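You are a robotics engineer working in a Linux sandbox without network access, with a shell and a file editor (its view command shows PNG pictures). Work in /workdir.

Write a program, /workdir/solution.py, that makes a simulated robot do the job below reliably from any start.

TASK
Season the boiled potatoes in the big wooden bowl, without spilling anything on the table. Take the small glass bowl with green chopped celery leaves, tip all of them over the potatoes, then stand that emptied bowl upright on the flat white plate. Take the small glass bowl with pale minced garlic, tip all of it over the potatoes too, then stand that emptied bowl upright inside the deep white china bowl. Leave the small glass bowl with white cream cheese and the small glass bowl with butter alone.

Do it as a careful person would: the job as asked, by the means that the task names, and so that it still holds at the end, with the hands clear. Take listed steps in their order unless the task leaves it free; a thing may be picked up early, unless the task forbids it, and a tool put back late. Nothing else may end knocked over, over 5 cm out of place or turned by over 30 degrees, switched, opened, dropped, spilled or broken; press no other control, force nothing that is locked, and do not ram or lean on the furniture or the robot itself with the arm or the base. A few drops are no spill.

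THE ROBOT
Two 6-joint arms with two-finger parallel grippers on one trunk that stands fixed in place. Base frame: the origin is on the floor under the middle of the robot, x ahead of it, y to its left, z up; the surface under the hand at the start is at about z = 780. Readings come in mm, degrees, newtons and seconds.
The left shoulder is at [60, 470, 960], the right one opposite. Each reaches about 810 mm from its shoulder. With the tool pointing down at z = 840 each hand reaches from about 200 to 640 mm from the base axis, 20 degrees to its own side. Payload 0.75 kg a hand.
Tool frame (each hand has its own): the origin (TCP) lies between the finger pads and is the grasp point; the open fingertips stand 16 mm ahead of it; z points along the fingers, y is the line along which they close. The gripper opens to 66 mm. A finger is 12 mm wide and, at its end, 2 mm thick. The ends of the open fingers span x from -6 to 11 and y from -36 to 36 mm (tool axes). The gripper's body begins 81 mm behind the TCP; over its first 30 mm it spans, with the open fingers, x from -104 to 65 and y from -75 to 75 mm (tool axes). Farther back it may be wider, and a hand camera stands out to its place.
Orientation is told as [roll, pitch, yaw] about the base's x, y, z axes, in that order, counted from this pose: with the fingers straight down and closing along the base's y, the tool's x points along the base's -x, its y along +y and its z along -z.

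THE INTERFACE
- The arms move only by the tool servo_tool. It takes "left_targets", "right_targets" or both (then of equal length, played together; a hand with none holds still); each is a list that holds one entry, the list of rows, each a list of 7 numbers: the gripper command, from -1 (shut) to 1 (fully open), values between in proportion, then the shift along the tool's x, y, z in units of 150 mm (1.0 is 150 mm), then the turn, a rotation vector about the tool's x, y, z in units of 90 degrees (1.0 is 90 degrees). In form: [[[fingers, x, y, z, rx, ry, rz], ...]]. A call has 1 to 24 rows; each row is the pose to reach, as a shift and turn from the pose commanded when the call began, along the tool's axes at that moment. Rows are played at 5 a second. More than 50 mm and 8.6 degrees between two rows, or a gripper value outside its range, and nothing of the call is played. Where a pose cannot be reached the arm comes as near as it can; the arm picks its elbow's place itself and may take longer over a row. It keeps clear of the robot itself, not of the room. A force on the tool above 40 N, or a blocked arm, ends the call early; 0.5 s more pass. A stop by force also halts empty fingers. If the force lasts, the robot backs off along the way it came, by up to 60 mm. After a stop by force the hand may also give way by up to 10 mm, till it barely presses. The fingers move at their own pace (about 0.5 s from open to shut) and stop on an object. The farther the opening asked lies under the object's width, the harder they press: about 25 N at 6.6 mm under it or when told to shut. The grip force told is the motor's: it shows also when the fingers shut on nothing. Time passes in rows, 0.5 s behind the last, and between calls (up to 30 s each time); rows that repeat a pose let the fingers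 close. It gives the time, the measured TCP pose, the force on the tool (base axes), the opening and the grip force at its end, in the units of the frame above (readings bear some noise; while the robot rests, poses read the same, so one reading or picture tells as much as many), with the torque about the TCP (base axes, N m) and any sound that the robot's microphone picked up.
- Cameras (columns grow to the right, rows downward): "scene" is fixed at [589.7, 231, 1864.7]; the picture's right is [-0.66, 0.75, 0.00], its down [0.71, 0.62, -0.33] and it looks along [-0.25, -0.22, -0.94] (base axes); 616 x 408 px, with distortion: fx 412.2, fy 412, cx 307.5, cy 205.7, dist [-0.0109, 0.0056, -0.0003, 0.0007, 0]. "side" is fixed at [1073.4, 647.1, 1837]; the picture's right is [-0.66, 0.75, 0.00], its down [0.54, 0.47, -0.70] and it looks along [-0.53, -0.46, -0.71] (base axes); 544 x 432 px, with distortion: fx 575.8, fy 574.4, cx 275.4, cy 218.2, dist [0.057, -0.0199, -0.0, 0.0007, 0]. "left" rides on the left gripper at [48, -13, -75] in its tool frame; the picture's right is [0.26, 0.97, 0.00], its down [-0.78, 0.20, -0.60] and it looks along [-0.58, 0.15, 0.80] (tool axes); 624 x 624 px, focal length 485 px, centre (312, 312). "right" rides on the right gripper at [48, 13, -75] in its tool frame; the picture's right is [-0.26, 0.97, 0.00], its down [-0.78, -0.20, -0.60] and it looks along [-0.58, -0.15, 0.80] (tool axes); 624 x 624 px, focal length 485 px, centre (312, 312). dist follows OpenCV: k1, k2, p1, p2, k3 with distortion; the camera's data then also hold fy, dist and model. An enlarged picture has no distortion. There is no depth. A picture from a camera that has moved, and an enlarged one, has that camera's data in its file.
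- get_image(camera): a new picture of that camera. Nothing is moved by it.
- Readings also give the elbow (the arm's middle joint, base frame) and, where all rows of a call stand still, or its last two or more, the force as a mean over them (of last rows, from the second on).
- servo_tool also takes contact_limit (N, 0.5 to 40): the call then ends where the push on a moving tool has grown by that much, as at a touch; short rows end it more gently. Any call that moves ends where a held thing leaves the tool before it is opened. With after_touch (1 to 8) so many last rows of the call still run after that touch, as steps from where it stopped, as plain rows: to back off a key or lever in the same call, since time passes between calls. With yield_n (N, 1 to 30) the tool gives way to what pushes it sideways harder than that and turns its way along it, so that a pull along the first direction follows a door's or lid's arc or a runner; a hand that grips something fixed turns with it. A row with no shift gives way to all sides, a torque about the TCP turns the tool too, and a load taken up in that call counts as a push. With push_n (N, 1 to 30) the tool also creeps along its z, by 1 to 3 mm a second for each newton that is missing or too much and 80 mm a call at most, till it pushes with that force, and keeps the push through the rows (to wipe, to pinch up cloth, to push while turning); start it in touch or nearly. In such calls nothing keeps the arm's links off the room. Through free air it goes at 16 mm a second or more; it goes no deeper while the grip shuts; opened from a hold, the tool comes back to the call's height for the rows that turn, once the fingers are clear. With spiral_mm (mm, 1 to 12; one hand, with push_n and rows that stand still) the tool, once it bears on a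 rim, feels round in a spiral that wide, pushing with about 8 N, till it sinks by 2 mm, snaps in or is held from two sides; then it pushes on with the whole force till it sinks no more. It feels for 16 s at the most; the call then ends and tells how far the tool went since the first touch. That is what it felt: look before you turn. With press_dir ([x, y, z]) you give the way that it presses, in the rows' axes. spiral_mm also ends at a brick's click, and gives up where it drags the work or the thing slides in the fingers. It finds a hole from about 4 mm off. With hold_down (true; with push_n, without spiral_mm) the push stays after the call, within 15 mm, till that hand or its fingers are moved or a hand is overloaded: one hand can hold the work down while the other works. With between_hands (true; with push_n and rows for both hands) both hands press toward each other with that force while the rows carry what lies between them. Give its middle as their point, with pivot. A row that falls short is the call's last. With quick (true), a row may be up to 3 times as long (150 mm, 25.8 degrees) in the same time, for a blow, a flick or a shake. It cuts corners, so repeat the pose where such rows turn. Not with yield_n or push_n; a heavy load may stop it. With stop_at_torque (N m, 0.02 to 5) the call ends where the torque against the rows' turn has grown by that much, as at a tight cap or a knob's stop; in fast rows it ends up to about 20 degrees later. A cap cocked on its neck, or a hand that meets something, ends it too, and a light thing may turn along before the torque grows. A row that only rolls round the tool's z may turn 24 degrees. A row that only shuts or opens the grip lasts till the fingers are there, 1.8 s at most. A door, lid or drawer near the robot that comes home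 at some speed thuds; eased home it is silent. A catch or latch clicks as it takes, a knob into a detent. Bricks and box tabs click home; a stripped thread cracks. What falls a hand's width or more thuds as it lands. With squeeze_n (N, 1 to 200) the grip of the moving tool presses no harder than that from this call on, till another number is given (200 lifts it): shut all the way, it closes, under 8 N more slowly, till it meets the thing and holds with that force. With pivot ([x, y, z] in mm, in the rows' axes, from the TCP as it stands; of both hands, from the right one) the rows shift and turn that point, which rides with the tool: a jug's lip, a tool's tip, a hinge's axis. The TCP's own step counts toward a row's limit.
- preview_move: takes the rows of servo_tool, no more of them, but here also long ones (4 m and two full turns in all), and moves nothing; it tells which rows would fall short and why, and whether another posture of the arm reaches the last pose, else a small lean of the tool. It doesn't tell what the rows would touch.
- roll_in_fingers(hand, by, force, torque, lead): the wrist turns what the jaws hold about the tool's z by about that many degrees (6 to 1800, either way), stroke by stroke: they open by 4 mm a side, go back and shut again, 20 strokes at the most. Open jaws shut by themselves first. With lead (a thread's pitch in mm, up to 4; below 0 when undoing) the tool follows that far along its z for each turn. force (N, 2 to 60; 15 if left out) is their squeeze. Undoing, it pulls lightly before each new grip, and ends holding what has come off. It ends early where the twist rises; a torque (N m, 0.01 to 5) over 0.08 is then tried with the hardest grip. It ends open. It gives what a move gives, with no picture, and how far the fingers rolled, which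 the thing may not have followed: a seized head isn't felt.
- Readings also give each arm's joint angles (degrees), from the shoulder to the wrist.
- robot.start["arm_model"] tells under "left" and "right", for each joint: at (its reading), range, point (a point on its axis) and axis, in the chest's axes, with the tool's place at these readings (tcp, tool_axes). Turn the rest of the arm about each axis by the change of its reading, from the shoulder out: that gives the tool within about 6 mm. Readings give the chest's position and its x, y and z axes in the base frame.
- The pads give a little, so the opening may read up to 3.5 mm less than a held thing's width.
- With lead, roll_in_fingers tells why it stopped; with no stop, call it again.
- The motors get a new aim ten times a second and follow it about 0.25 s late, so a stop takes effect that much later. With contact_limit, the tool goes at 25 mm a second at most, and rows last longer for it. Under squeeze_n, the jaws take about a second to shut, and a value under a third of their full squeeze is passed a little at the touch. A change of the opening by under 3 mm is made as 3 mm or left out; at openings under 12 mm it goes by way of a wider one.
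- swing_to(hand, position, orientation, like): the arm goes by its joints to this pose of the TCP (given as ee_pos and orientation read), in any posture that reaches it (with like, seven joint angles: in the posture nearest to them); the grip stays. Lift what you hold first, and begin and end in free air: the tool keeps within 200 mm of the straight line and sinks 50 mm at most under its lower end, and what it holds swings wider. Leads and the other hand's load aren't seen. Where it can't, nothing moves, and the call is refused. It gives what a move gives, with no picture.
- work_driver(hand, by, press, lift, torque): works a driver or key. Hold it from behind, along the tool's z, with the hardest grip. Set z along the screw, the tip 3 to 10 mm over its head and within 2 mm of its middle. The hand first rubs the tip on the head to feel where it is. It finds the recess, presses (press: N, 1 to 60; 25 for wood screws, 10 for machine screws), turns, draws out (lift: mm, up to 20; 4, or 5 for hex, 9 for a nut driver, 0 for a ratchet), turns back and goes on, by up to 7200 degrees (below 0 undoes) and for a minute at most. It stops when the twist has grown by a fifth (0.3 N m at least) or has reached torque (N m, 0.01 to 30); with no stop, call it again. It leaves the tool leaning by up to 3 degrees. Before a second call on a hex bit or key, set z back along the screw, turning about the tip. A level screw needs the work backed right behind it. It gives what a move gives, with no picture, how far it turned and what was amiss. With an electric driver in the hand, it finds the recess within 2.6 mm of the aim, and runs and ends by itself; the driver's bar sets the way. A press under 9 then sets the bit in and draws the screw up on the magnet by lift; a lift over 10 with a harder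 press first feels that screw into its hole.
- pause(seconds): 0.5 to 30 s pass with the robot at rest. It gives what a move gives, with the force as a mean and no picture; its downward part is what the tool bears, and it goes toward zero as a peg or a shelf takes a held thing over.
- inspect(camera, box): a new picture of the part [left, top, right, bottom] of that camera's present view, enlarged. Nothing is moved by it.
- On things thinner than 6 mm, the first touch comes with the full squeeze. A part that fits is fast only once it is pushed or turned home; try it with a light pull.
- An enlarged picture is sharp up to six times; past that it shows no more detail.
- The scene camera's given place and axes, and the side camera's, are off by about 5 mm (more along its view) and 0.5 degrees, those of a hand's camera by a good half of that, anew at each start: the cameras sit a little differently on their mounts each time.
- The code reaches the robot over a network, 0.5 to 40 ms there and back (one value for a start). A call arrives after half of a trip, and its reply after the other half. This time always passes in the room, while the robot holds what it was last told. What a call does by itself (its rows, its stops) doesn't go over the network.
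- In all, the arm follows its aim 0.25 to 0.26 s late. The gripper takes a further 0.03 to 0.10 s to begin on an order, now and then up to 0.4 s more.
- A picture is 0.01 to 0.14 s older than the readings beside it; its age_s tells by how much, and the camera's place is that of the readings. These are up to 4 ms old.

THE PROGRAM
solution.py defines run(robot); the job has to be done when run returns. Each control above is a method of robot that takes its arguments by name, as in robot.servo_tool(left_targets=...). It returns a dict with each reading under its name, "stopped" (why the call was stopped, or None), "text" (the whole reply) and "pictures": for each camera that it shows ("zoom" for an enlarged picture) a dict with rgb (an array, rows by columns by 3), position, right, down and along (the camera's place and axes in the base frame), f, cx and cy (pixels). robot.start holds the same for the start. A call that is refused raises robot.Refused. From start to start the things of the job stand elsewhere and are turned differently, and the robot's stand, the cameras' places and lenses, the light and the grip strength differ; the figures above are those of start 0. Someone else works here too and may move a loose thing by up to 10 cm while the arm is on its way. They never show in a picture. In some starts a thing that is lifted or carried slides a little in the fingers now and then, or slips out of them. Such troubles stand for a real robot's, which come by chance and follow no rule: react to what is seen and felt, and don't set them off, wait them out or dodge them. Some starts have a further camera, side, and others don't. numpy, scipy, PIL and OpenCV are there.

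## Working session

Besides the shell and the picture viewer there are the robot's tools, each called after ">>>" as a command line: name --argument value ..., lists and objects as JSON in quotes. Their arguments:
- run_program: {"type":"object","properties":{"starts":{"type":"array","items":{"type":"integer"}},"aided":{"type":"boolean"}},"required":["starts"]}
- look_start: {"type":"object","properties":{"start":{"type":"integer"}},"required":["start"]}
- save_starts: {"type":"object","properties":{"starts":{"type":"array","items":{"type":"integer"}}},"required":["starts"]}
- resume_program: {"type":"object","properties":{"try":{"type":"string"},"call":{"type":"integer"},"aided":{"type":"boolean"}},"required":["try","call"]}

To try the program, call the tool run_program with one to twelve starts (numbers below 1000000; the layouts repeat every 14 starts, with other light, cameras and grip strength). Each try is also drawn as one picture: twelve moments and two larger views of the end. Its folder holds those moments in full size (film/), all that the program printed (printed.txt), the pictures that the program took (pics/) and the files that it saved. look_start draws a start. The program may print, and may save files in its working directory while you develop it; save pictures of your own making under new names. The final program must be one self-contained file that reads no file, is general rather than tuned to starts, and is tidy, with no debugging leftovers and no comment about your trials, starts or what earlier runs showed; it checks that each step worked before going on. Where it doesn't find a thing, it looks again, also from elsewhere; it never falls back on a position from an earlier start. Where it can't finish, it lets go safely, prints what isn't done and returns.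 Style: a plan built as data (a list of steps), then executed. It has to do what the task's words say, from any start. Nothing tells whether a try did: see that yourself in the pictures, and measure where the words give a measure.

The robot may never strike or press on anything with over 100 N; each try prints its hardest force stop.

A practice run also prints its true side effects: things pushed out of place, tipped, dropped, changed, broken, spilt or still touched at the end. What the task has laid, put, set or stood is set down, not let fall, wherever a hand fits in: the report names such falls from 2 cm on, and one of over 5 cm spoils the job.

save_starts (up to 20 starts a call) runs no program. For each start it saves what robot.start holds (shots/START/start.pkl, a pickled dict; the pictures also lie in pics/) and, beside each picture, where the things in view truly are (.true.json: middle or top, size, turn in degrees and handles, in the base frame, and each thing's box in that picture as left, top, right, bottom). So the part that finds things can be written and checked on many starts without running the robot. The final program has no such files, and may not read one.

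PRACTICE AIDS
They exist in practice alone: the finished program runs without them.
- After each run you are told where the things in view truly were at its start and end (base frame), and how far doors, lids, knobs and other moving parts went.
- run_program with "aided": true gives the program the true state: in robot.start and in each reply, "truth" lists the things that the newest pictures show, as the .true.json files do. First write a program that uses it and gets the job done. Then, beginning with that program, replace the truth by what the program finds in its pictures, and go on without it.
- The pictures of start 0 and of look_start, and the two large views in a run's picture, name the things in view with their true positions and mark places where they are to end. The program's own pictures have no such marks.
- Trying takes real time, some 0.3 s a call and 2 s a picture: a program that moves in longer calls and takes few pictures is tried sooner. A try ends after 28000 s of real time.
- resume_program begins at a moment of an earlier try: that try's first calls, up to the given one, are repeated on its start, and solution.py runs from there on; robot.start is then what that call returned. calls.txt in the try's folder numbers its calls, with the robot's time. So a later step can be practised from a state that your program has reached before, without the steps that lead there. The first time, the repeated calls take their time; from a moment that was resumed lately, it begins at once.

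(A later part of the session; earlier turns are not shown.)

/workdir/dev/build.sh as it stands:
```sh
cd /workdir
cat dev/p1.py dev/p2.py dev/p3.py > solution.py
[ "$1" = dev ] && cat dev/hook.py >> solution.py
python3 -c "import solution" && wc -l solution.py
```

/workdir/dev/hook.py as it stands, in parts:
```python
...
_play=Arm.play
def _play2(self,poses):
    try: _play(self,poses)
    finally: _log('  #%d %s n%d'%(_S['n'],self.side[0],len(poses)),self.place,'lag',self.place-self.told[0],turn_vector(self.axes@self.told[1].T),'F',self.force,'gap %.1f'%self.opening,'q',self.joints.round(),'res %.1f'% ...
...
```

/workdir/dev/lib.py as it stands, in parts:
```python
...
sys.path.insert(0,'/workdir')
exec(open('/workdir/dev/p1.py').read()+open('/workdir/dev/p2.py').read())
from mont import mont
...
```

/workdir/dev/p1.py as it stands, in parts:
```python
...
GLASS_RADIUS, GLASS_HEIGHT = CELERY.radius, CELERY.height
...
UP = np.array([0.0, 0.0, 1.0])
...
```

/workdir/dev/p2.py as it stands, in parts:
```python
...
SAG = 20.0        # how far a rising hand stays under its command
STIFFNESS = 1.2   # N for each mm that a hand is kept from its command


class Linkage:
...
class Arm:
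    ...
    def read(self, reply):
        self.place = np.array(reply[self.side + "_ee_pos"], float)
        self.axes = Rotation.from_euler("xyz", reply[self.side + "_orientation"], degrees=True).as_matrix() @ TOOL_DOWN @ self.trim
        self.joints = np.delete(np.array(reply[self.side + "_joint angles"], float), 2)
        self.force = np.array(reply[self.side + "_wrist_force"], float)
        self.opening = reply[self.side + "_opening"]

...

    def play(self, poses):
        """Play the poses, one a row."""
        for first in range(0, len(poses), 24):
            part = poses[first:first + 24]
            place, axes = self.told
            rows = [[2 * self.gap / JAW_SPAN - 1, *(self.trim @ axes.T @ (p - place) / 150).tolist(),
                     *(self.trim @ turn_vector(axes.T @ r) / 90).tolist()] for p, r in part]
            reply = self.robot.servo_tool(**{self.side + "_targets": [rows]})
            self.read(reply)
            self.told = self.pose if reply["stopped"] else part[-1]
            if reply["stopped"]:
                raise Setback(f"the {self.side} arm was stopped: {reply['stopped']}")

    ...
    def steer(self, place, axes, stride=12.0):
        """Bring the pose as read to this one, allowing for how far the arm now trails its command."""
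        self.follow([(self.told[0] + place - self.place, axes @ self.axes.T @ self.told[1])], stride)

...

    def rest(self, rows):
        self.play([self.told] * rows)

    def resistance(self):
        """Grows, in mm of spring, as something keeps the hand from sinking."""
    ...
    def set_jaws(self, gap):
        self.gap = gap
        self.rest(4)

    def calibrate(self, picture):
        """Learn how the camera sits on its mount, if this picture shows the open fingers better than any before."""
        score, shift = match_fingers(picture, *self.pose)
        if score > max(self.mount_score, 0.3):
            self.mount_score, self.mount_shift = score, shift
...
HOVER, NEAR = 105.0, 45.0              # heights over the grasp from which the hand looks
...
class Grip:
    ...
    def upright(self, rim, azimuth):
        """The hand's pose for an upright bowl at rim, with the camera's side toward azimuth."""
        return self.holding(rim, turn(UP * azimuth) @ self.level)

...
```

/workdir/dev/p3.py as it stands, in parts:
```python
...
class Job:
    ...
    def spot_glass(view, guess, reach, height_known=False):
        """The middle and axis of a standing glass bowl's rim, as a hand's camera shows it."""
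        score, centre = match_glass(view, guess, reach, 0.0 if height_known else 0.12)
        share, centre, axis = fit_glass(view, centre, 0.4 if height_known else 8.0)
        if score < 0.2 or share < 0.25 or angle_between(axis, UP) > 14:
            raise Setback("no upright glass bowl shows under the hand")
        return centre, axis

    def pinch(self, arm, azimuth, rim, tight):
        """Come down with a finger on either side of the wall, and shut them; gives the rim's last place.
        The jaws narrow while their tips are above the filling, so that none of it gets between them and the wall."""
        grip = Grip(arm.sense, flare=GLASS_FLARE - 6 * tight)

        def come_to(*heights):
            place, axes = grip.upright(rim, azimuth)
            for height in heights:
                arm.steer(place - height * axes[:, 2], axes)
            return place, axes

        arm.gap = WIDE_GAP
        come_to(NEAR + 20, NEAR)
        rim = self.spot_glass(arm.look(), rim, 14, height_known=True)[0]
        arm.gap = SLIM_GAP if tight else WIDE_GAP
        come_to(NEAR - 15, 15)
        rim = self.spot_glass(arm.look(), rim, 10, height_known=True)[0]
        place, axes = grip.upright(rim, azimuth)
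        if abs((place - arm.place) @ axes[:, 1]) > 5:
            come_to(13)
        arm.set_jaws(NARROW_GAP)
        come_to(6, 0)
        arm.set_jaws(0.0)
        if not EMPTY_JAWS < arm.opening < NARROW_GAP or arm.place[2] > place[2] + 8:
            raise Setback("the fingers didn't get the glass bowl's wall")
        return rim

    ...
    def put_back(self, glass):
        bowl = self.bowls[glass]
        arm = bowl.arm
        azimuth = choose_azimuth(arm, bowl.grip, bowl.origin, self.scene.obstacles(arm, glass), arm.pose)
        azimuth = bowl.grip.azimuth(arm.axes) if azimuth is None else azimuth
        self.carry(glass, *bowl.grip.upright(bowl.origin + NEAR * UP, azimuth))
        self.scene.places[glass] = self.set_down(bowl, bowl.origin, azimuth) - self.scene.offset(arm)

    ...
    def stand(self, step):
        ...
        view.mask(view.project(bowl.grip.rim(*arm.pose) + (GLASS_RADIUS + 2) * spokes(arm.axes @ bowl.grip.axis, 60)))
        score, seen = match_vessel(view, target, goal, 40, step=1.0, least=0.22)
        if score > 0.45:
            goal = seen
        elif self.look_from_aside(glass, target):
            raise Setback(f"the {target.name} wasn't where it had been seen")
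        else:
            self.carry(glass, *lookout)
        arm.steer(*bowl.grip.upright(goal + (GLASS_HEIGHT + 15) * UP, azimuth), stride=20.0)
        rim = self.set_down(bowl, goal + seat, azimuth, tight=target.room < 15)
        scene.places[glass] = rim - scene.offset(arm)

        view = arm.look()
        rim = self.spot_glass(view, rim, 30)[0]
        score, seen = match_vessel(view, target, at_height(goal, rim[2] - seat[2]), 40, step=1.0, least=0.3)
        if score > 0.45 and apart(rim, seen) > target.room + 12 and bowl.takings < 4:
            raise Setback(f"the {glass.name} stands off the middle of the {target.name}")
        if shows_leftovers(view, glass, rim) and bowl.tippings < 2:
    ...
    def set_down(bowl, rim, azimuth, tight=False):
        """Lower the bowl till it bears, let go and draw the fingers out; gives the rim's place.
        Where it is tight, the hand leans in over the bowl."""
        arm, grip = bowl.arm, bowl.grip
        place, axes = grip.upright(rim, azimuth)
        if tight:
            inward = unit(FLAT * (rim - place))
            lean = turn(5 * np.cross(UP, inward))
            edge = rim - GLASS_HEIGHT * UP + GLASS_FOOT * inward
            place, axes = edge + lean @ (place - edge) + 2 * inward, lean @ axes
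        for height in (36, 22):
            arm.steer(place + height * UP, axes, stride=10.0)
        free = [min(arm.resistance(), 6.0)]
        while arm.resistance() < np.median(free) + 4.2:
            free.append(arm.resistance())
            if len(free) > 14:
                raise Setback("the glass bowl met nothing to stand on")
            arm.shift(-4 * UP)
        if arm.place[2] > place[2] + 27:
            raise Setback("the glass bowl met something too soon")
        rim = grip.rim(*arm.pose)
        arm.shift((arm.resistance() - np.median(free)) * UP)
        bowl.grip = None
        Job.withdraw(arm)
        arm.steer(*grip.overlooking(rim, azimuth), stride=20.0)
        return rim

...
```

View /workdir/tmp/a.png

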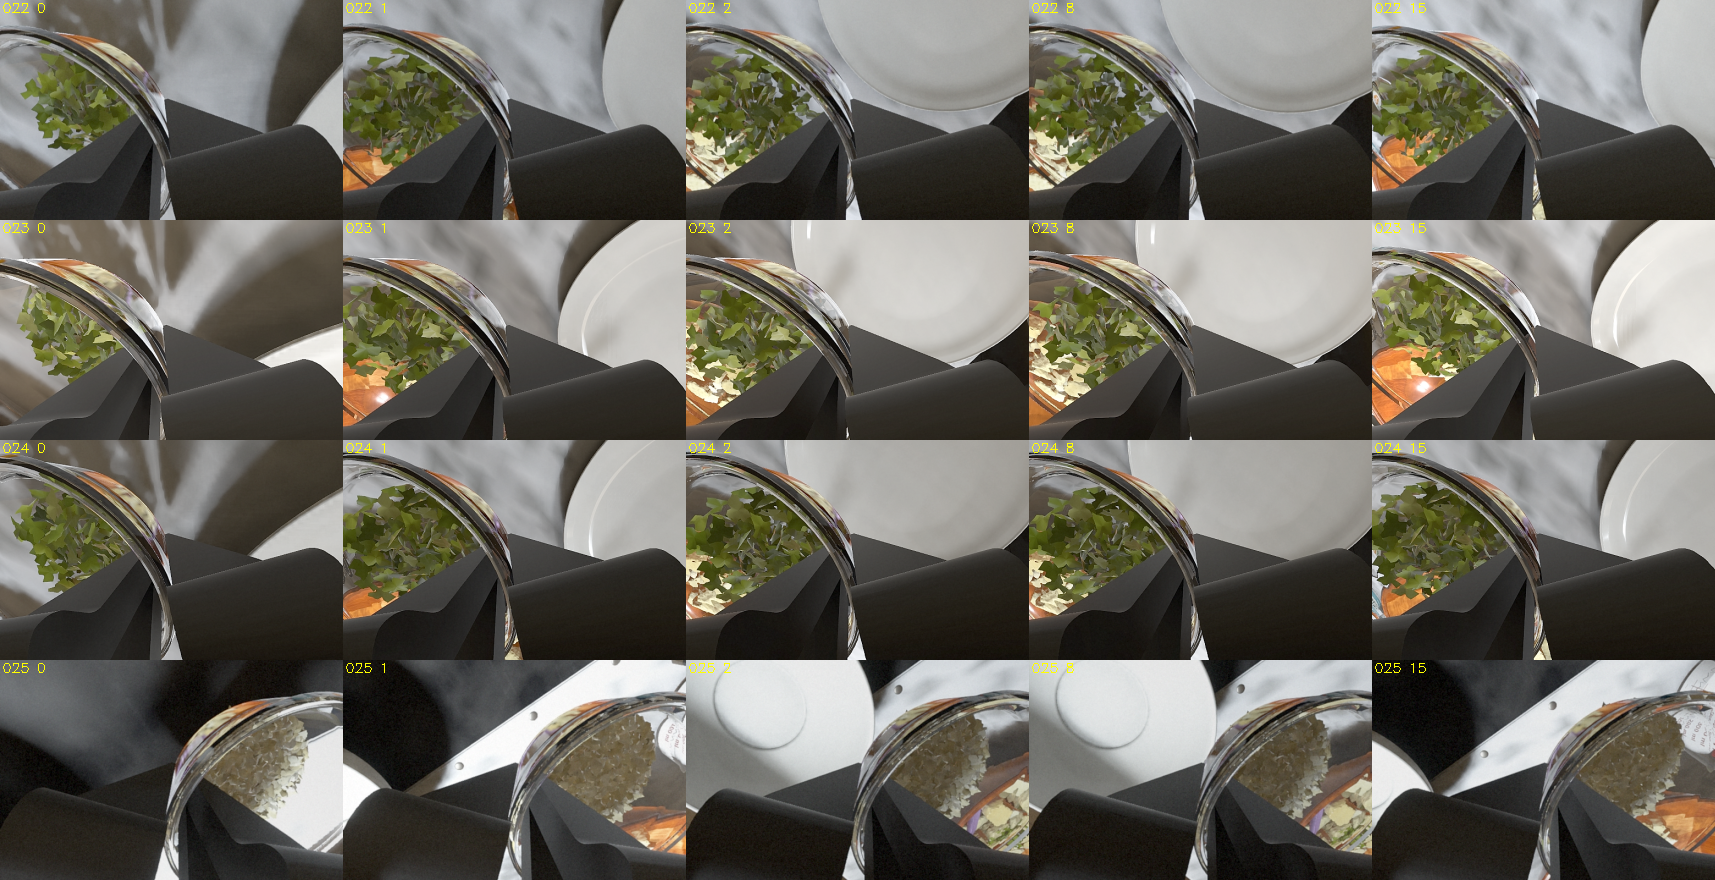

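View /workdir/runs/025_start31/film.png

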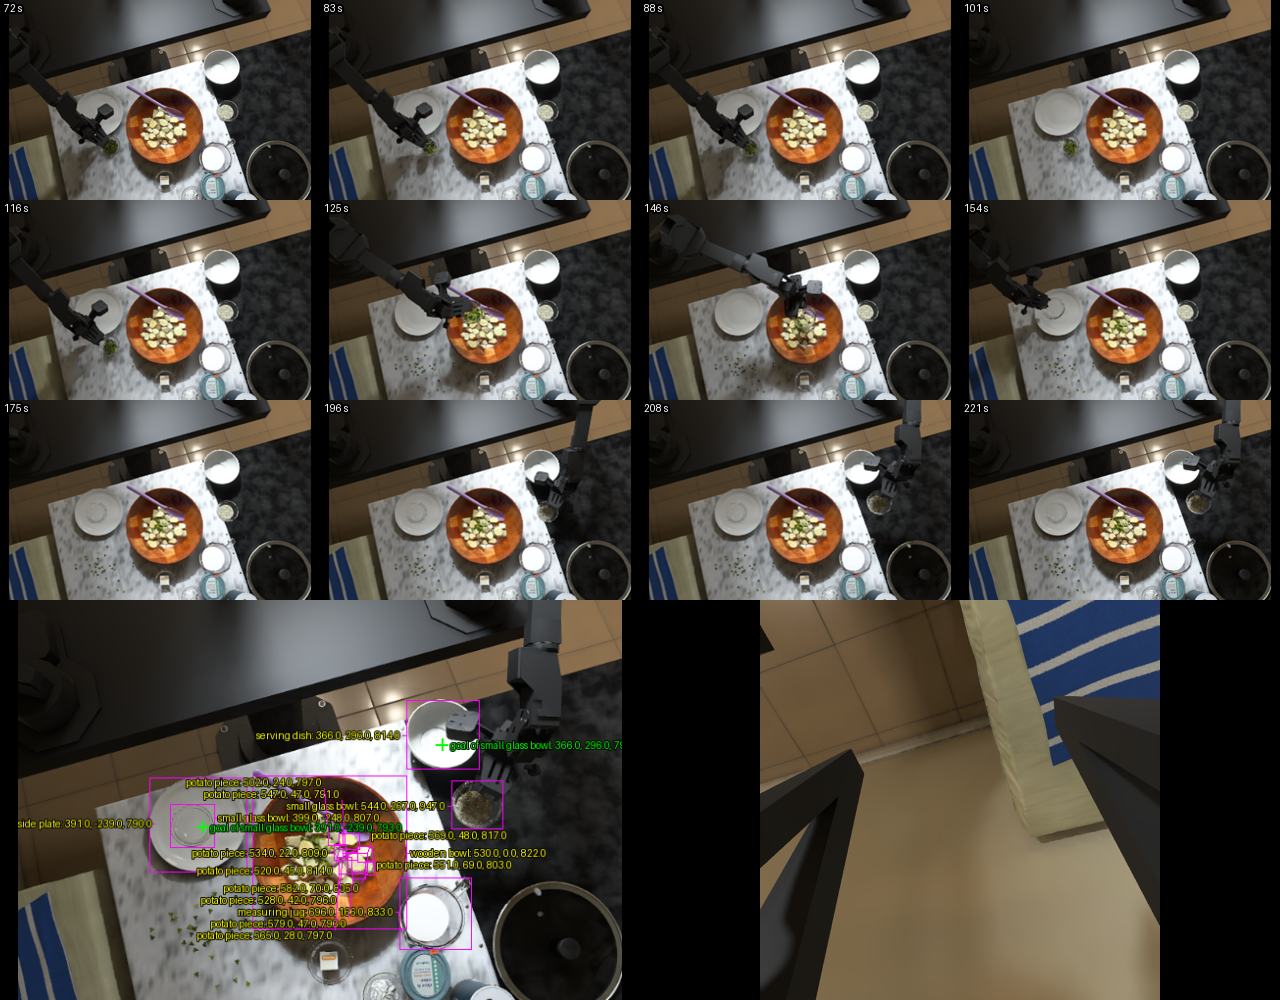

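```bash
cd /workdir; mkdir -p dev/old3; cp dev/p?.py dev/old3/; python3 - <<'E'
import re
p=open('dev/p2.py').read()
p=p.replace('''STIFFNESS = 1.2   # N for each mm that a hand is kept from its command
''','''STIFFNESS = 1.2   # N for each mm that a hand is kept from its command
SQUEEZE = 16.0    # N; a harder one would jerk a bowl that sags in the fingers, and toss its filling
''')
p=p.replace('''    def play(self, poses):
''','''    def play(self, poses, **options):
''')
p=p.replace('''servo_tool(**{self.side + "_targets": [rows]})''','''servo_tool(**{self.side + "_targets": [rows]}, **options)''')
p=p.replace('''    def rest(self, rows):
        self.play([self.told] * rows)

''','')
p=p.replace('''        self.gap = gap
        self.rest(4)
''','''        self.gap = gap
        self.play([self.told] * 4, squeeze_n=200.0)

    def shut_jaws(self):
        self.gap = 0.0
        self.play([self.told] * 7, squeeze_n=SQUEEZE)
''')
open('dev/p2.py','w').write(p)
p=open('dev/p3.py').read()
p=p.replace("arm.set_jaws(0.0)","arm.shut_jaws()")
p=p.replace('''        arm.steer(*bowl.grip.upright(goal + (GLASS_HEIGHT + 15) * UP, azimuth), stride=20.0)
''','')
p=p.replace('''        for height in (36, 22):
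            arm.steer(place + height * UP, axes, stride=10.0)''','''        for height in (75, 40, 22):
            arm.steer(place + height * UP, axes)''')
p=p.replace("bowl.origin + NEAR * UP, azimuth","bowl.origin + HOVER * UP, azimuth")
p=p.replace("share < 0.25 or","share < (0.15 if height_known else 0.25) or")
open('dev/p3.py','w').write(p)
p=open('dev/hook.py').read()
p=p.replace("def _play2(self,poses):\n    try: _play(self,poses)","def _play2(self,poses,**k):\n    try: _play(self,poses,**k)")
open('dev/hook.py','w').write(p)
E
grep -n "rest(" dev/p?.py; sh dev/build.sh dev; cat dev/slide.py dev/l1.py dev/pairs.py dev/ends.py dev/lib.py dev/lg.sh
```

```text
1148 solution.py
exec(open('/workdir/dev/lib.py').read())
for run in sys.argv[1:]:
    D=load(run); print(run); out=[]
    for n,o in D.items():
        if o.cam in('left','right') and o.gap<12 and o.truth:
            G=[t for t in o.truth if t['name']=='small glass bowl']
            if not G: continue
            tr=min(G,key=lambda t:np.linalg.norm(t['centre']-o.place))
            c=(np.array(tr['centre'])-o.place)@o.axes
            out.append('%d%s t%.0f g%.1f %s T%d'%(n,o.cam[0],o.rep['clock'],o.gap,','.join('%.0f'%v for v in c),tr['tilt']))
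    print('  '+' | '.join(out))
exec(open('/workdir/dev/lib.py').read())
from scipy.ndimage import median_filter, grey_opening
def left2(view,rim):
    grid,image,valid=view.plan(rim-GLASS_HEIGHT/2*UP,1.6*GLASS_RADIUS,0.5)
    outline=view.project(np.concatenate([rim+(GLASS_RADIUS+1)*spokes(UP,40),rim-GLASS_HEIGHT*UP+GLASS_FOOT*spokes(UP,40)]))
    inside=(Delaunay(outline).find_simplex(view.project(grid))>=0)&valid
    t=np.log(cv2.GaussianBlur(image,(0,0),1.5)+4)
    yellow=t[...,1]-t[...,2]-np.maximum(t[...,0]-t[...,1]-np.median((t[...,0]-t[...,1])[inside]),0)*K
    y8=np.clip((yellow-np.median(yellow[inside]))*250+64,0,255).astype(np.uint8)
    blob=(y8.astype(float)-cv2.medianBlur(y8,41))/250
    blob=cv2.erode(blob,cv2.getStructuringElement(cv2.MORPH_ELLIPSE,(7,7)))*inside
    return blob,image
K=1.0
ims=[]
for run in sys.argv[1:]:
    D=load(run); last={}
    for n,o in D.items():
        if o.cam in('left','right'):
            if o.gap>60 and last.get(o.cam,99)<15 and o.truth:
                v=View(o.pic,o.shift)
                G=[t for t in o.truth if t['name']=='small glass bowl']
                tr=min(G,key=lambda t:np.linalg.norm(t['centre']-o.place)); c=np.array(tr['centre'])+20*UP
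                if tr['centre'][2]>803:
                    sc,c=match_glass(v,c,25,0.12); sh,c,ax=fit_glass(v,c,8.0)
                    b,im=left2(v,c); k=np.unravel_index(b.argmax(),b.shape)
                    im=np.ascontiguousarray((255*(im/255.)**0.8).astype(np.uint8)[:,:,::-1]); cv2.circle(im,k[::-1],14,(0,0,255),1)
                    cv2.putText(im,run[:3]+run[9:]+' %d %.3f'%(n,b.max()),(5,18),0,0.55,(0,0,255),2); ims.append(im)
            last[o.cam]=o.gap
cv2.imwrite('/workdir/tmp/a.png',mont(ims,7))
exec(open('/workdir/dev/lib.py').read())
ims=[]
for run in sys.argv[1:]:
    D=load(run); ref=None; k=0
    for n,o in D.items():
        if o.cam in('left','right'):
            if o.gap>5: ref=None; k=0; continue
            k+=1
            if k==1: ref=o; continue
            if k>2: continue
            row=[]
            for p in (ref,o):
                im=(255*(bgr(p)/255.)**0.7).astype(np.uint8); im=im[50:400,:330] if p.cam=='right' else im[50:400,294:]
                im=cv2.resize(im,(165,175),interpolation=cv2.INTER_AREA); cv2.putText(im,(run[9:]+' ' if p is ref else '')+'%d g%.1f'%(p.n,p.gap),(2,12),0,0.45,(0,255,255),1); row.append(im)
            ims.append(np.hstack(row))
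cv2.imwrite('/workdir/tmp/a.png',mont(ims,6))
exec(open('/workdir/dev/lib.py').read())
ims=[]
for run in sys.argv[1:]:
    D=load(run); last={}
    for n,o in D.items():
        if o.cam in('left','right'):
            if o.gap>60 and last.get(o.cam,99)<15:
                v=View(o.pic,o.shift)
                c=o.place+o.axes@[-27,-6*o.sense,110]-12*UP
                u=v.project(c); u=np.clip(u,170,454).astype(int)
                im=bgr(o)[u[1]-170:u[1]+170,u[0]-170:u[0]+170].copy(); cv2.putText(im,run[9:]+' %d'%n,(5,18),0,0.55,(0,0,255),2); ims.append(im)
            last[o.cam]=o.gap
cv2.imwrite('/workdir/tmp/a.png',mont(ims,6))
import pickle,time,glob,sys,json,types
sys.path.insert(0,'/workdir')
exec(open('/workdir/dev/p1.py').read()+open('/workdir/dev/p2.py').read())
from mont import mont
np.set_printoptions(suppress=True,linewidth=200,precision=1)
import re
def load(run):
    D={}
    L=open(f'/workdir/runs/{run}/log.txt').read().split('\n')
    sh={s:np.array([float(x) for x in re.search(r'\[(.*)\]',l).group(1).split()]) for s,l in zip(('right','left'),L[:2])}
    for n,cam,p,png,rep,truth in pickle.load(open(f'/workdir/runs/{run}/pics.pkl','rb')):
        p=dict(p,rgb=cv2.imdecode(png,1)); o=types.SimpleNamespace(n=n,cam=cam,pic=p,rep=rep,truth=truth,shift=sh.get(cam,np.zeros(3)))
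        if cam in sh:
            o.place=np.array(rep[cam+'_ee_pos']); o.axes=Rotation.from_euler('xyz',rep[cam+'_orientation'],degrees=True).as_matrix()@TOOL_DOWN; o.gap=rep[cam+'_opening']; o.sense=1 if cam=='right' else -1
        D[n]=o
    return D
def draw(im,v,c,ax,r,col=(0,255,0)):
    for u in v.project(c+r*spokes(ax,90)): cv2.circle(im,tuple(int(x) for x in np.clip(u,-5,2000)),1,col,-1)
def bgr(o): return np.ascontiguousarray(o.pic['rgb'][:,:,::-1])
sed -E 's/woode\[[^ ]* //; s/get_image //; s/ servi.*//; s/ plate\[.*//; s/ q \[[^]]*\]//; s/\[ +/[/g; s/ +/ /g; s/(lag \[[^]]*\]) \[[^]]*\]/\1/; s/ guess \[[^]]*\]//' /workdir/runs/$1/log.txt | cut -c1-150 | sed -n "${2:-1},${3:-200}p"
```

>>> run_program --starts '[20,25,26,27,28,29,31,35]' --aided true

```text
start 20: the program ran to its end; ended at 230 s after 144 calls; force stops 0; side effects: none; picture: runs/026_start20/film.png
truly, at the start (base frame, mm): small glass bowl middle [550.0, -180.0, 801.0], turned -90.0 degrees; wooden bowl middle [530.0, 50.0, 822.0], turned -90.0 degrees; side plate middle [395.0, -190.0, 790.0], turned -90.0 degrees; small glass bowl middle [534.0, 372.0, 801.0], turned -26.0 degrees; serving dish middle [361.0, 325.0, 814.0], turned -64.0 degrees; serving spoon middle [434.0, 46.0, 845.0], turned -134.0 degrees; potato piece middle [481.0, 48.0, 815.0], turned -97.0 degrees; potato piece middle [457.0, 61.0, 798.0], turned -89.0 degrees; potato piece middle [487.0, -9.0, 800.0], turned -90.0 degrees; potato piece middle [473.0, 31.0, 798.0], turned -93.0 degrees; potato piece middle [509.0, 10.0, 814.0], turned -89.0 degrees; potato piece middle [504.0, -25.0, 801.0], turned -92.0 degrees; potato piece middle [494.0, 12.0, 794.0], turned -98.0 degrees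; potato piece middle [531.0, -11.0, 814.0], turned -83.0 degrees; potato piece middle [498.0, 29.0, 794.0], turned -89.0 degrees; potato piece middle [513.0, 50.0, 811.0], turned -85.0 degrees
truly, at the end (base frame, mm): small glass bowl middle [394.0, -194.0, 807.0], turned -65.0 degrees; wooden bowl middle [530.0, 50.0, 822.0], turned -90.0 degrees; side plate middle [395.0, -190.0, 790.0], turned -90.0 degrees; small glass bowl middle [355.0, 327.0, 809.0], turned -45.0 degrees; serving dish middle [352.0, 331.0, 814.0], turned -64.0 degrees; dish cloth middle [601.0, -651.0, 769.0], its own corners [[434.0, -523.0, 769.0], [471.0, -807.0, 769.0], [759.0, -775.0, 769.0], [721.0, -490.0, 770.0]], 100% lying open; teaspoon middle [620.0, 750.0, 787.0], turned -78.0 degrees
truly, parts that move: kitchen scale tare button slides from 0 (shut) to 2 (open) mm: -0 at the start, -0 to -0 on the way, -0 at the end
Trouble: something is left in the celery bowl.
Both bowls are emptied over the potatoes and stand in their places.

start 25: the program ran to its end; ended at 156 s after 99 calls; force stops 0; side effects: none; picture: runs/026_start25/film.png
truly, at the start (base frame, mm): small glass bowl middle [600.0, -180.0, 801.0], turned -90.0 degrees; wooden bowl middle [580.0, 50.0, 822.0], turned -90.0 degrees; side plate middle [445.0, -190.0, 790.0], turned -90.0 degrees; small glass bowl middle [590.0, 359.0, 801.0], turned -176.0 degrees; serving dish middle [428.0, 317.0, 814.0], turned -56.0 degrees; serving spoon middle [484.0, 46.0, 845.0], turned -134.0 degrees; potato piece middle [507.0, 61.0, 798.0], turned -89.0 degrees; potato piece middle [531.0, 47.0, 815.0], turned -97.0 degrees; potato piece middle [570.0, 95.0, 814.0], turned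 -86.0 degrees; potato piece middle [523.0, 30.0, 798.0], turned -93.0 degrees; potato piece middle [552.0, 74.0, 797.0], turned -91.0 degrees; potato piece middle [563.0, 50.0, 811.0], turned -85.0 degrees; dish cloth middle [651.0, -651.0, 769.0], its own corners [[484.0, -523.0, 769.0], [521.0, -808.0, 769.0], [809.0, -775.0, 769.0], [771.0, -490.0, 770.0]], 100% lying open; potato piece middle [584.0, 72.0, 809.0], turned -97.0 degrees; potato piece middle [548.0, 28.0, 794.0], turned -89.0 degrees; potato piece middle [559.0, 10.0, 814.0], turned -89.0 degrees
truly, at the end (base frame, mm): small glass bowl middle [452.0, -205.0, 807.0], turned -83.0 degrees; wooden bowl middle [580.0, 50.0, 822.0], turned -90.0 degrees; side plate middle [445.0, -190.0, 790.0], turned -90.0 degrees; small glass bowl middle [438.0, 312.0, 809.0], turned 167.0 degrees; serving dish middle [430.0, 316.0, 814.0], turned -56.0 degrees; dish cloth middle [651.0, -651.0, 769.0], its own corners [[484.0, -523.0, 769.0], [521.0, -808.0, 769.0], [809.0, -775.0, 769.0], [771.0, -490.0, 770.0]], 100% lying open; teaspoon middle [670.0, 750.0, 787.0], turned -78.0 degrees
truly, parts that move: kitchen scale tare button slides from 0 (shut) to 2 (open) mm: -0 at the start, -0 to -0 on the way, -0 at the end
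Both bowls are emptied over the potatoes and stand in their places.

start 26: the program ran to its end; ended at 155 s after 95 calls; force stops 0; side effects: none; picture: runs/026_start26/film.png
truly, at the start (base frame, mm): small glass bowl middle [550.0, -230.0, 801.0], turned -90.0 degrees; wooden bowl middle [530.0, 0.0, 822.0], turned -90.0 degrees; side plate middle [395.0, -240.0, 790.0], turned -90.0 degrees; small glass bowl middle [540.0, 230.0, 801.0], turned -90.0 degrees; serving dish middle [402.0, 280.0, 814.0], turned -89.0 degrees; serving spoon middle [434.0, -4.0, 845.0], turned -134.0 degrees; potato piece middle [457.0, 11.0, 798.0], turned -89.0 degrees; potato piece middle [471.0, 25.0, 795.0], turned -89.0 degrees; potato piece middle [481.0, -3.0, 815.0], turned -97.0 degrees; potato piece middle [520.0, 45.0, 814.0], turned -86.0 degrees; potato piece middle [502.0, 24.0, 797.0], turned -91.0 degrees; potato piece middle [472.0, -20.0, 798.0], turned -93.0 degrees; potato piece middle [513.0, 0.0, 811.0], turned -85.0 degrees; potato piece middle [551.0, 69.0, 803.0], turned -92.0 degrees; potato piece middle [534.0, 22.0, 809.0], turned -97.0 degrees; potato piece middle [569.0, 47.0, 817.0], turned -82.0 degrees
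truly, at the end (base frame, mm): small glass bowl middle [403.0, -239.0, 807.0], turned -83.0 degrees; wooden bowl middle [530.0, 0.0, 822.0], turned -90.0 degrees; side plate middle [395.0, -240.0, 790.0], turned -90.0 degrees; small glass bowl middle [398.0, 291.0, 809.0], turned -62.0 degrees; serving dish middle [395.0, 286.0, 814.0], turned -89.0 degrees; teaspoon middle [620.0, 700.0, 787.0], turned -78.0 degrees; dish cloth middle [601.0, -701.0, 769.0], its own corners [[434.0, -573.0, 769.0], [471.0, -858.0, 769.0], [759.0, -825.0, 769.0], [721.0, -540.0, 770.0]], 100% lying open
truly, parts that move: kitchen scale tare button slides from 0 (shut) to 2 (open) mm: -0 at the start, -0 to -0 on the way, -0 at the end; salt spout flap turns from 0 (shut) to 55 (open) degrees: -0 at the start, -0 to -0 on the way, -0 at the end
Both bowls are emptied over the potatoes and stand in their places.

start 27: the program ran to its end; ended at 157 s after 100 calls; force stops 0; side effects: none; picture: runs/026_start27/film.png
truly, at the start (base frame, mm): small glass bowl middle [600.0, -180.0, 801.0], turned -90.0 degrees; wooden bowl middle [580.0, 50.0, 822.0], turned -90.0 degrees; side plate middle [425.0, -238.0, 790.0], turned -100.0 degrees; small glass bowl middle [590.0, 264.0, 801.0], turned -170.0 degrees; serving dish middle [426.0, 400.0, 814.0], turned -78.0 degrees; serving spoon middle [484.0, 46.0, 845.0], turned -134.0 degrees; potato piece middle [507.0, 61.0, 798.0], turned -89.0 degrees; potato piece middle [531.0, 47.0, 815.0], turned -97.0 degrees; potato piece middle [521.0, 75.0, 795.0], turned -89.0 degrees; potato piece middle [523.0, 30.0, 798.0], turned -93.0 degrees; potato piece middle [537.0, -10.0, 800.0], turned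 -90.0 degrees; potato piece middle [554.0, -25.0, 801.0], turned -92.0 degrees; potato piece middle [559.0, 10.0, 814.0], turned -89.0 degrees; potato piece middle [570.0, 95.0, 814.0], turned -86.0 degrees; potato piece middle [552.0, 74.0, 797.0], turned -91.0 degrees; potato piece middle [563.0, 50.0, 811.0], turned -85.0 degrees
truly, at the end (base frame, mm): small glass bowl middle [427.0, -243.0, 807.0], turned -74.0 degrees; wooden bowl middle [580.0, 50.0, 822.0], turned -90.0 degrees; side plate middle [425.0, -238.0, 790.0], turned -100.0 degrees; small glass bowl middle [420.0, 405.0, 809.0], turned 172.0 degrees; serving dish middle [416.0, 406.0, 814.0], turned -77.0 degrees; dish cloth middle [651.0, -651.0, 769.0], its own corners [[484.0, -523.0, 769.0], [521.0, -808.0, 769.0], [809.0, -775.0, 769.0], [771.0, -490.0, 770.0]], 100% lying open
Both bowls are emptied over the potatoes and stand in their places.

start 28: the program ran to its end; ended at 157 s after 94 calls; force stops 0; side effects: none; picture: runs/026_start28/film.png
truly, at the start (base frame, mm): small glass bowl middle [550.0, -230.0, 801.0], turned -90.0 degrees; wooden bowl middle [530.0, 0.0, 822.0], turned -90.0 degrees; side plate middle [388.0, -296.0, 790.0], turned 93.0 degrees; small glass bowl middle [541.0, 316.0, 801.0], turned -7.0 degrees; serving dish middle [371.0, 265.0, 814.0], turned 61.0 degrees; serving spoon middle [434.0, -4.0, 845.0], turned -134.0 degrees; potato piece middle [457.0, 11.0, 798.0], turned -89.0 degrees; potato piece middle [481.0, -2.0, 815.0], turned -97.0 degrees; potato piece middle [520.0, 45.0, 814.0], turned -86.0 degrees; potato piece middle [487.0, -59.0, 800.0], turned -90.0 degrees; potato piece middle [482.0, 5.0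, 796.0], turned -92.0 degrees; potato piece middle [502.0, 24.0, 797.0], turned -91.0 degrees; potato piece middle [473.0, -19.0, 798.0], turned -93.0 degrees; potato piece middle [513.0, 0.0, 811.0], turned -85.0 degrees; potato piece middle [504.0, -75.0, 801.0], turned -92.0 degrees; potato piece middle [509.0, -40.0, 814.0], turned -89.0 degrees
truly, at the end (base frame, mm): small glass bowl middle [392.0, -286.0, 807.0], turned -66.0 degrees; wooden bowl middle [530.0, 0.0, 822.0], turned -90.0 degrees; side plate middle [388.0, -296.0, 790.0], turned 93.0 degrees; small glass bowl middle [382.0, 254.0, 809.0], turned -34.0 degrees; serving dish middle [375.0, 260.0, 814.0], turned 63.0 degrees; teaspoon middle [620.0, 700.0, 787.0], turned -78.0 degrees; dish cloth middle [601.0, -701.0, 769.0], its own corners [[434.0, -573.0, 769.0], [471.0, -857.0, 769.0], [759.0, -825.0, 769.0], [721.0, -540.0, 770.0]], 100% lying open
truly, parts that move: kitchen scale tare button slides from 0 (shut) to 2 (open) mm: -0 at the start, -0 to -0 on the way, -0 at the end
Both bowls are emptied over the potatoes and stand in their places.

start 29: the program ran to its end; ended at 156 s after 96 calls; force stops 0; side effects: none; picture: runs/026_start29/film.png
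truly, at the start (base frame, mm): small glass bowl middle [500.0, -230.0, 801.0], turned -90.0 degrees; wooden bowl middle [480.0, 0.0, 822.0], turned -90.0 degrees; side plate middle [345.0, -240.0, 790.0], turned -90.0 degrees; small glass bowl middle [490.0, 230.0, 801.0], turned -90.0 degrees; serving dish middle [330.0, 312.0, 814.0], turned -25.0 degrees; serving spoon middle [384.0, -4.0, 845.0], turned -134.0 degrees; potato piece middle [470.0, 45.0, 814.0], turned -86.0 degrees; potato piece middle [407.0, 11.0, 798.0], turned -89.0 degrees; potato piece middle [437.0, -59.0, 800.0], turned -90.0 degrees; potato piece middle [431.0, -2.0, 815.0], turned -97.0 degrees; potato piece middle [421.0, 25.0, 795.0], turned -89.0 degrees; potato piece middle [423.0, -19.0, 798.0], turned -93.0 degrees; potato piece middle [459.0, -40.0, 814.0], turned -89.0 degrees; potato piece middle [454.0, -75.0, 801.0], turned -92.0 degrees; potato piece middle [452.0, 24.0, 797.0], turned -91.0 degrees; potato piece middle [444.0, -38.0, 794.0], turned -98.0 degrees
truly, at the end (base frame, mm): small glass bowl middle [350.0, -237.0, 807.0], turned -58.0 degrees; wooden bowl middle [480.0, 0.0, 822.0], turned -90.0 degrees; side plate middle [345.0, -240.0, 790.0], turned -90.0 degrees; small glass bowl middle [337.0, 334.0, 811.0], turned -87.0 degrees; serving dish middle [331.0, 323.0, 814.0], turned -15.0 degrees; dish cloth middle [551.0, -701.0, 769.0], its own corners [[384.0, -573.0, 769.0], [421.0, -857.0, 769.0], [709.0, -825.0, 769.0], [671.0, -540.0, 770.0]], 100% lying open
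truly, parts that move: kitchen scale tare button slides from 0 (shut) to 2 (open) mm: -0 at the start, -0 to -0 on the way, -0 at the end; salt spout flap turns from 0 (shut) to 55 (open) degrees: -0 at the start, -0 to -0 on the way, -0 at the end
Both bowls are emptied over the potatoes and stand in their places.

start 31: the program ran to its end; ended at 230 s after 138 calls; force stops 0; side effects: none; picture: runs/026_start31/film.png
truly, at the start (base frame, mm): small glass bowl middle [550.0, -230.0, 801.0], turned -90.0 degrees; wooden bowl middle [530.0, 0.0, 822.0], turned -90.0 degrees; side plate middle [395.0, -240.0, 790.0], turned -90.0 degrees; small glass bowl middle [545.0, 264.0, 801.0], turned 3.0 degrees; serving dish middle [366.0, 296.0, 814.0], turned -111.0 degrees; serving spoon middle [434.0, -4.0, 845.0], turned -134.0 degrees; potato piece middle [457.0, 11.0, 798.0], turned -89.0 degrees; potato piece middle [481.0, -2.0, 815.0], turned -97.0 degrees; potato piece middle [473.0, -19.0, 798.0], turned -93.0 degrees; potato piece middle [487.0, -59.0, 800.0], turned -90.0 degrees; potato piece middle [509.0, -40.0, 814.0], turned -89.0 degrees; potato piece middle [471.0, 25.0, 795.0], turned -89.0 degrees; potato piece middle [504.0, -75.0, 801.0], turned -92.0 degrees; potato piece middle [520.0, 45.0, 814.0], turned -86.0 degrees; potato piece middle [482.0, 5.0, 796.0], turned -92.0 degrees; potato piece middle [494.0, -38.0, 794.0], turned -98.0 degrees
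truly, at the end (base frame, mm): small glass bowl middle [401.0, -245.0, 807.0], turned -66.0 degrees; wooden bowl middle [530.0, 0.0, 822.0], turned -90.0 degrees; side plate middle [395.0, -240.0, 790.0], turned -90.0 degrees; small glass bowl middle [351.0, 320.0, 809.0], turned 3.0 degrees; serving dish middle [346.0, 319.0, 814.0], turned -110.0 degrees; dish cloth middle [601.0, -701.0, 769.0], its own corners [[434.0, -573.0, 769.0], [471.0, -857.0, 769.0], [759.0, -825.0, 769.0], [721.0, -540.0, 770.0]], 100% lying open; teaspoon middle [620.0, 700.0, 787.0], turned -78.0 degrees
truly, parts that move: salt spout flap turns from 0 (shut) to 55 (open) degrees: -0 at the start, -0 to -0 on the way, -0 at the end
Trouble: something is left in the garlic bowl.
Both bowls are emptied over the potatoes and stand in their places.

start 35: the program ran to its end; ended at 226 s after 146 calls; force stops 0; side effects: none; picture: runs/026_start35/film.png
truly, at the start (base frame, mm): small glass bowl middle [600.0, -230.0, 801.0], turned -90.0 degrees; wooden bowl middle [580.0, 0.0, 822.0], turned -90.0 degrees; side plate middle [445.0, -240.0, 790.0], turned -90.0 degrees; small glass bowl middle [588.0, 363.0, 801.0], turned -141.0 degrees; serving dish middle [407.0, 279.0, 814.0], turned -162.0 degrees; serving spoon middle [484.0, -4.0, 845.0], turned -134.0 degrees; potato piece middle [507.0, 11.0, 798.0], turned -89.0 degrees; potato piece middle [521.0, 25.0, 795.0], turned -89.0 degrees; potato piece middle [531.0, -2.0, 815.0], turned -97.0 degrees; potato piece middle [523.0, -19.0, 798.0], turned -93.0 degrees; potato piece middle [532.0, 5.0, 796.0], turned -92.0 degrees; potato piece middle [570.0, 45.0, 814.0], turned -86.0 degrees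; potato piece middle [552.0, 24.0, 797.0], turned -91.0 degrees; potato piece middle [563.0, 0.0, 811.0], turned -85.0 degrees; potato piece middle [548.0, -21.0, 794.0], turned -89.0 degrees; potato piece middle [559.0, -40.0, 814.0], turned -89.0 degrees
truly, at the end (base frame, mm): small glass bowl middle [436.0, -255.0, 807.0], turned -94.0 degrees; wooden bowl middle [580.0, 0.0, 822.0], turned -90.0 degrees; side plate middle [445.0, -240.0, 790.0], turned -90.0 degrees; small glass bowl middle [419.0, 290.0, 810.0], turned -169.0 degrees; serving dish middle [409.0, 287.0, 814.0], turned -158.0 degrees; teaspoon middle [670.0, 700.0, 787.0], turned -78.0 degrees; dish cloth middle [651.0, -701.0, 769.0], its own corners [[484.0, -573.0, 769.0], [521.0, -857.0, 769.0], [809.0, -825.0, 769.0], [771.0, -540.0, 770.0]], 100% lying open
truly, parts that move: kitchen scale tare button slides from 0 (shut) to 2 (open) mm: -0 at the start, -0 to -0 on the way, -0 at the end
Trouble: something is left in the celery bowl.
Both bowls are emptied over the potatoes and stand in their places.
```

```bash
cd /workdir; R=$(ls runs | grep ^026); python3 dev/slide.py $R; python3 dev/pairs.py $R; cp tmp/a.png tmp/b.png; python3 dev/l1.py $R
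```

```text
026_start20
  21r t30 g3.3 5,-31,21 T1 | 23r t34 g3.3 5,-29,22 T1 | 32r t60 g2.2 8,-29,29 T28 | 65r t101 g3.0 4,-31,21 T1 | 75r t132 g3.0 7,-29,23 T29 | 109l t173 g3.3 4,32,22 T1 | 111l t178 g3.0 4,30,22 T2 | 120l t205 g3.0 8,30,25 T27
026_start25
  20r t28 g3.6 3,-34,20 T2 | 22r t33 g3.6 3,-35,21 T2 | 31r t58 g3.1 0,-33,22 T30 | 67l t101 g2.9 5,32,23 T1 | 69l t106 g2.6 2,31,23 T2 | 78l t133 g2.4 6,27,38 T30
026_start26
  19r t27 g3.7 -5,-32,23 T2 | 21r t32 g3.4 2,-33,28 T5 | 30r t58 g2.5 -2,-39,31 T29 | 61l t99 g2.8 -3,32,25 T4 | 63l t104 g2.6 1,32,28 T2 | 72l t130 g2.5 2,38,28 T34
026_start27
  20r t30 g3.0 6,-31,19 T1 | 22r t35 g2.6 6,-31,20 T2 | 31r t60 g2.6 7,-29,29 T30 | 65l t101 g3.5 6,32,22 T0 | 67l t105 g3.5 6,30,22 T2 | 76l t132 g3.0 5,31,24 T27
026_start28
  19r t29 g3.6 2,-31,24 T0 | 21r t34 g3.1 1,-28,27 T1 | 30r t61 g2.5 9,-28,31 T35 | 63l t103 g2.8 0,33,19 T2 | 65l t108 g2.8 -0,33,20 T2 | 74l t135 g2.5 -1,32,32 T29
026_start29
  19r t28 g3.5 -0,-31,23 T1 | 21r t33 g2.7 4,-29,24 T1 | 30r t60 g2.5 8,-31,32 T37 | 62l t101 g4.6 1,31,17 T1 | 64l t106 g4.3 1,36,23 T4 | 73l t133 g2.9 -1,41,14 T32
026_start31
  19r t29 g3.8 10,-32,17 T0 | 21r t34 g2.7 6,-32,17 T2 | 30r t60 g2.7 7,-27,34 T29 | 61l t99 g3.8 2,32,21 T1 | 63l t104 g3.4 5,33,26 T3 | 72l t131 g3.4 3,37,21 T29 | 105l t174 g5.3 3,33,17 T3 | 115l t206 g3.4 3,36,20 T29
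026_start35
  20r t28 g3.5 -3,-33,24 T0 | 22r t32 g3.3 5,-33,29 T6 | 31r t58 g3.3 0,-42,17 T29 | 66r t99 g4.4 -3,-32,21 T0 | 76r t130 g4.2 0,-43,15 T30 | 111l t171 g3.3 6,34,16 T0 | 113l t176 g3.3 3,38,15 T1 | 122l t201 g3.3 1,35,16 T27
```

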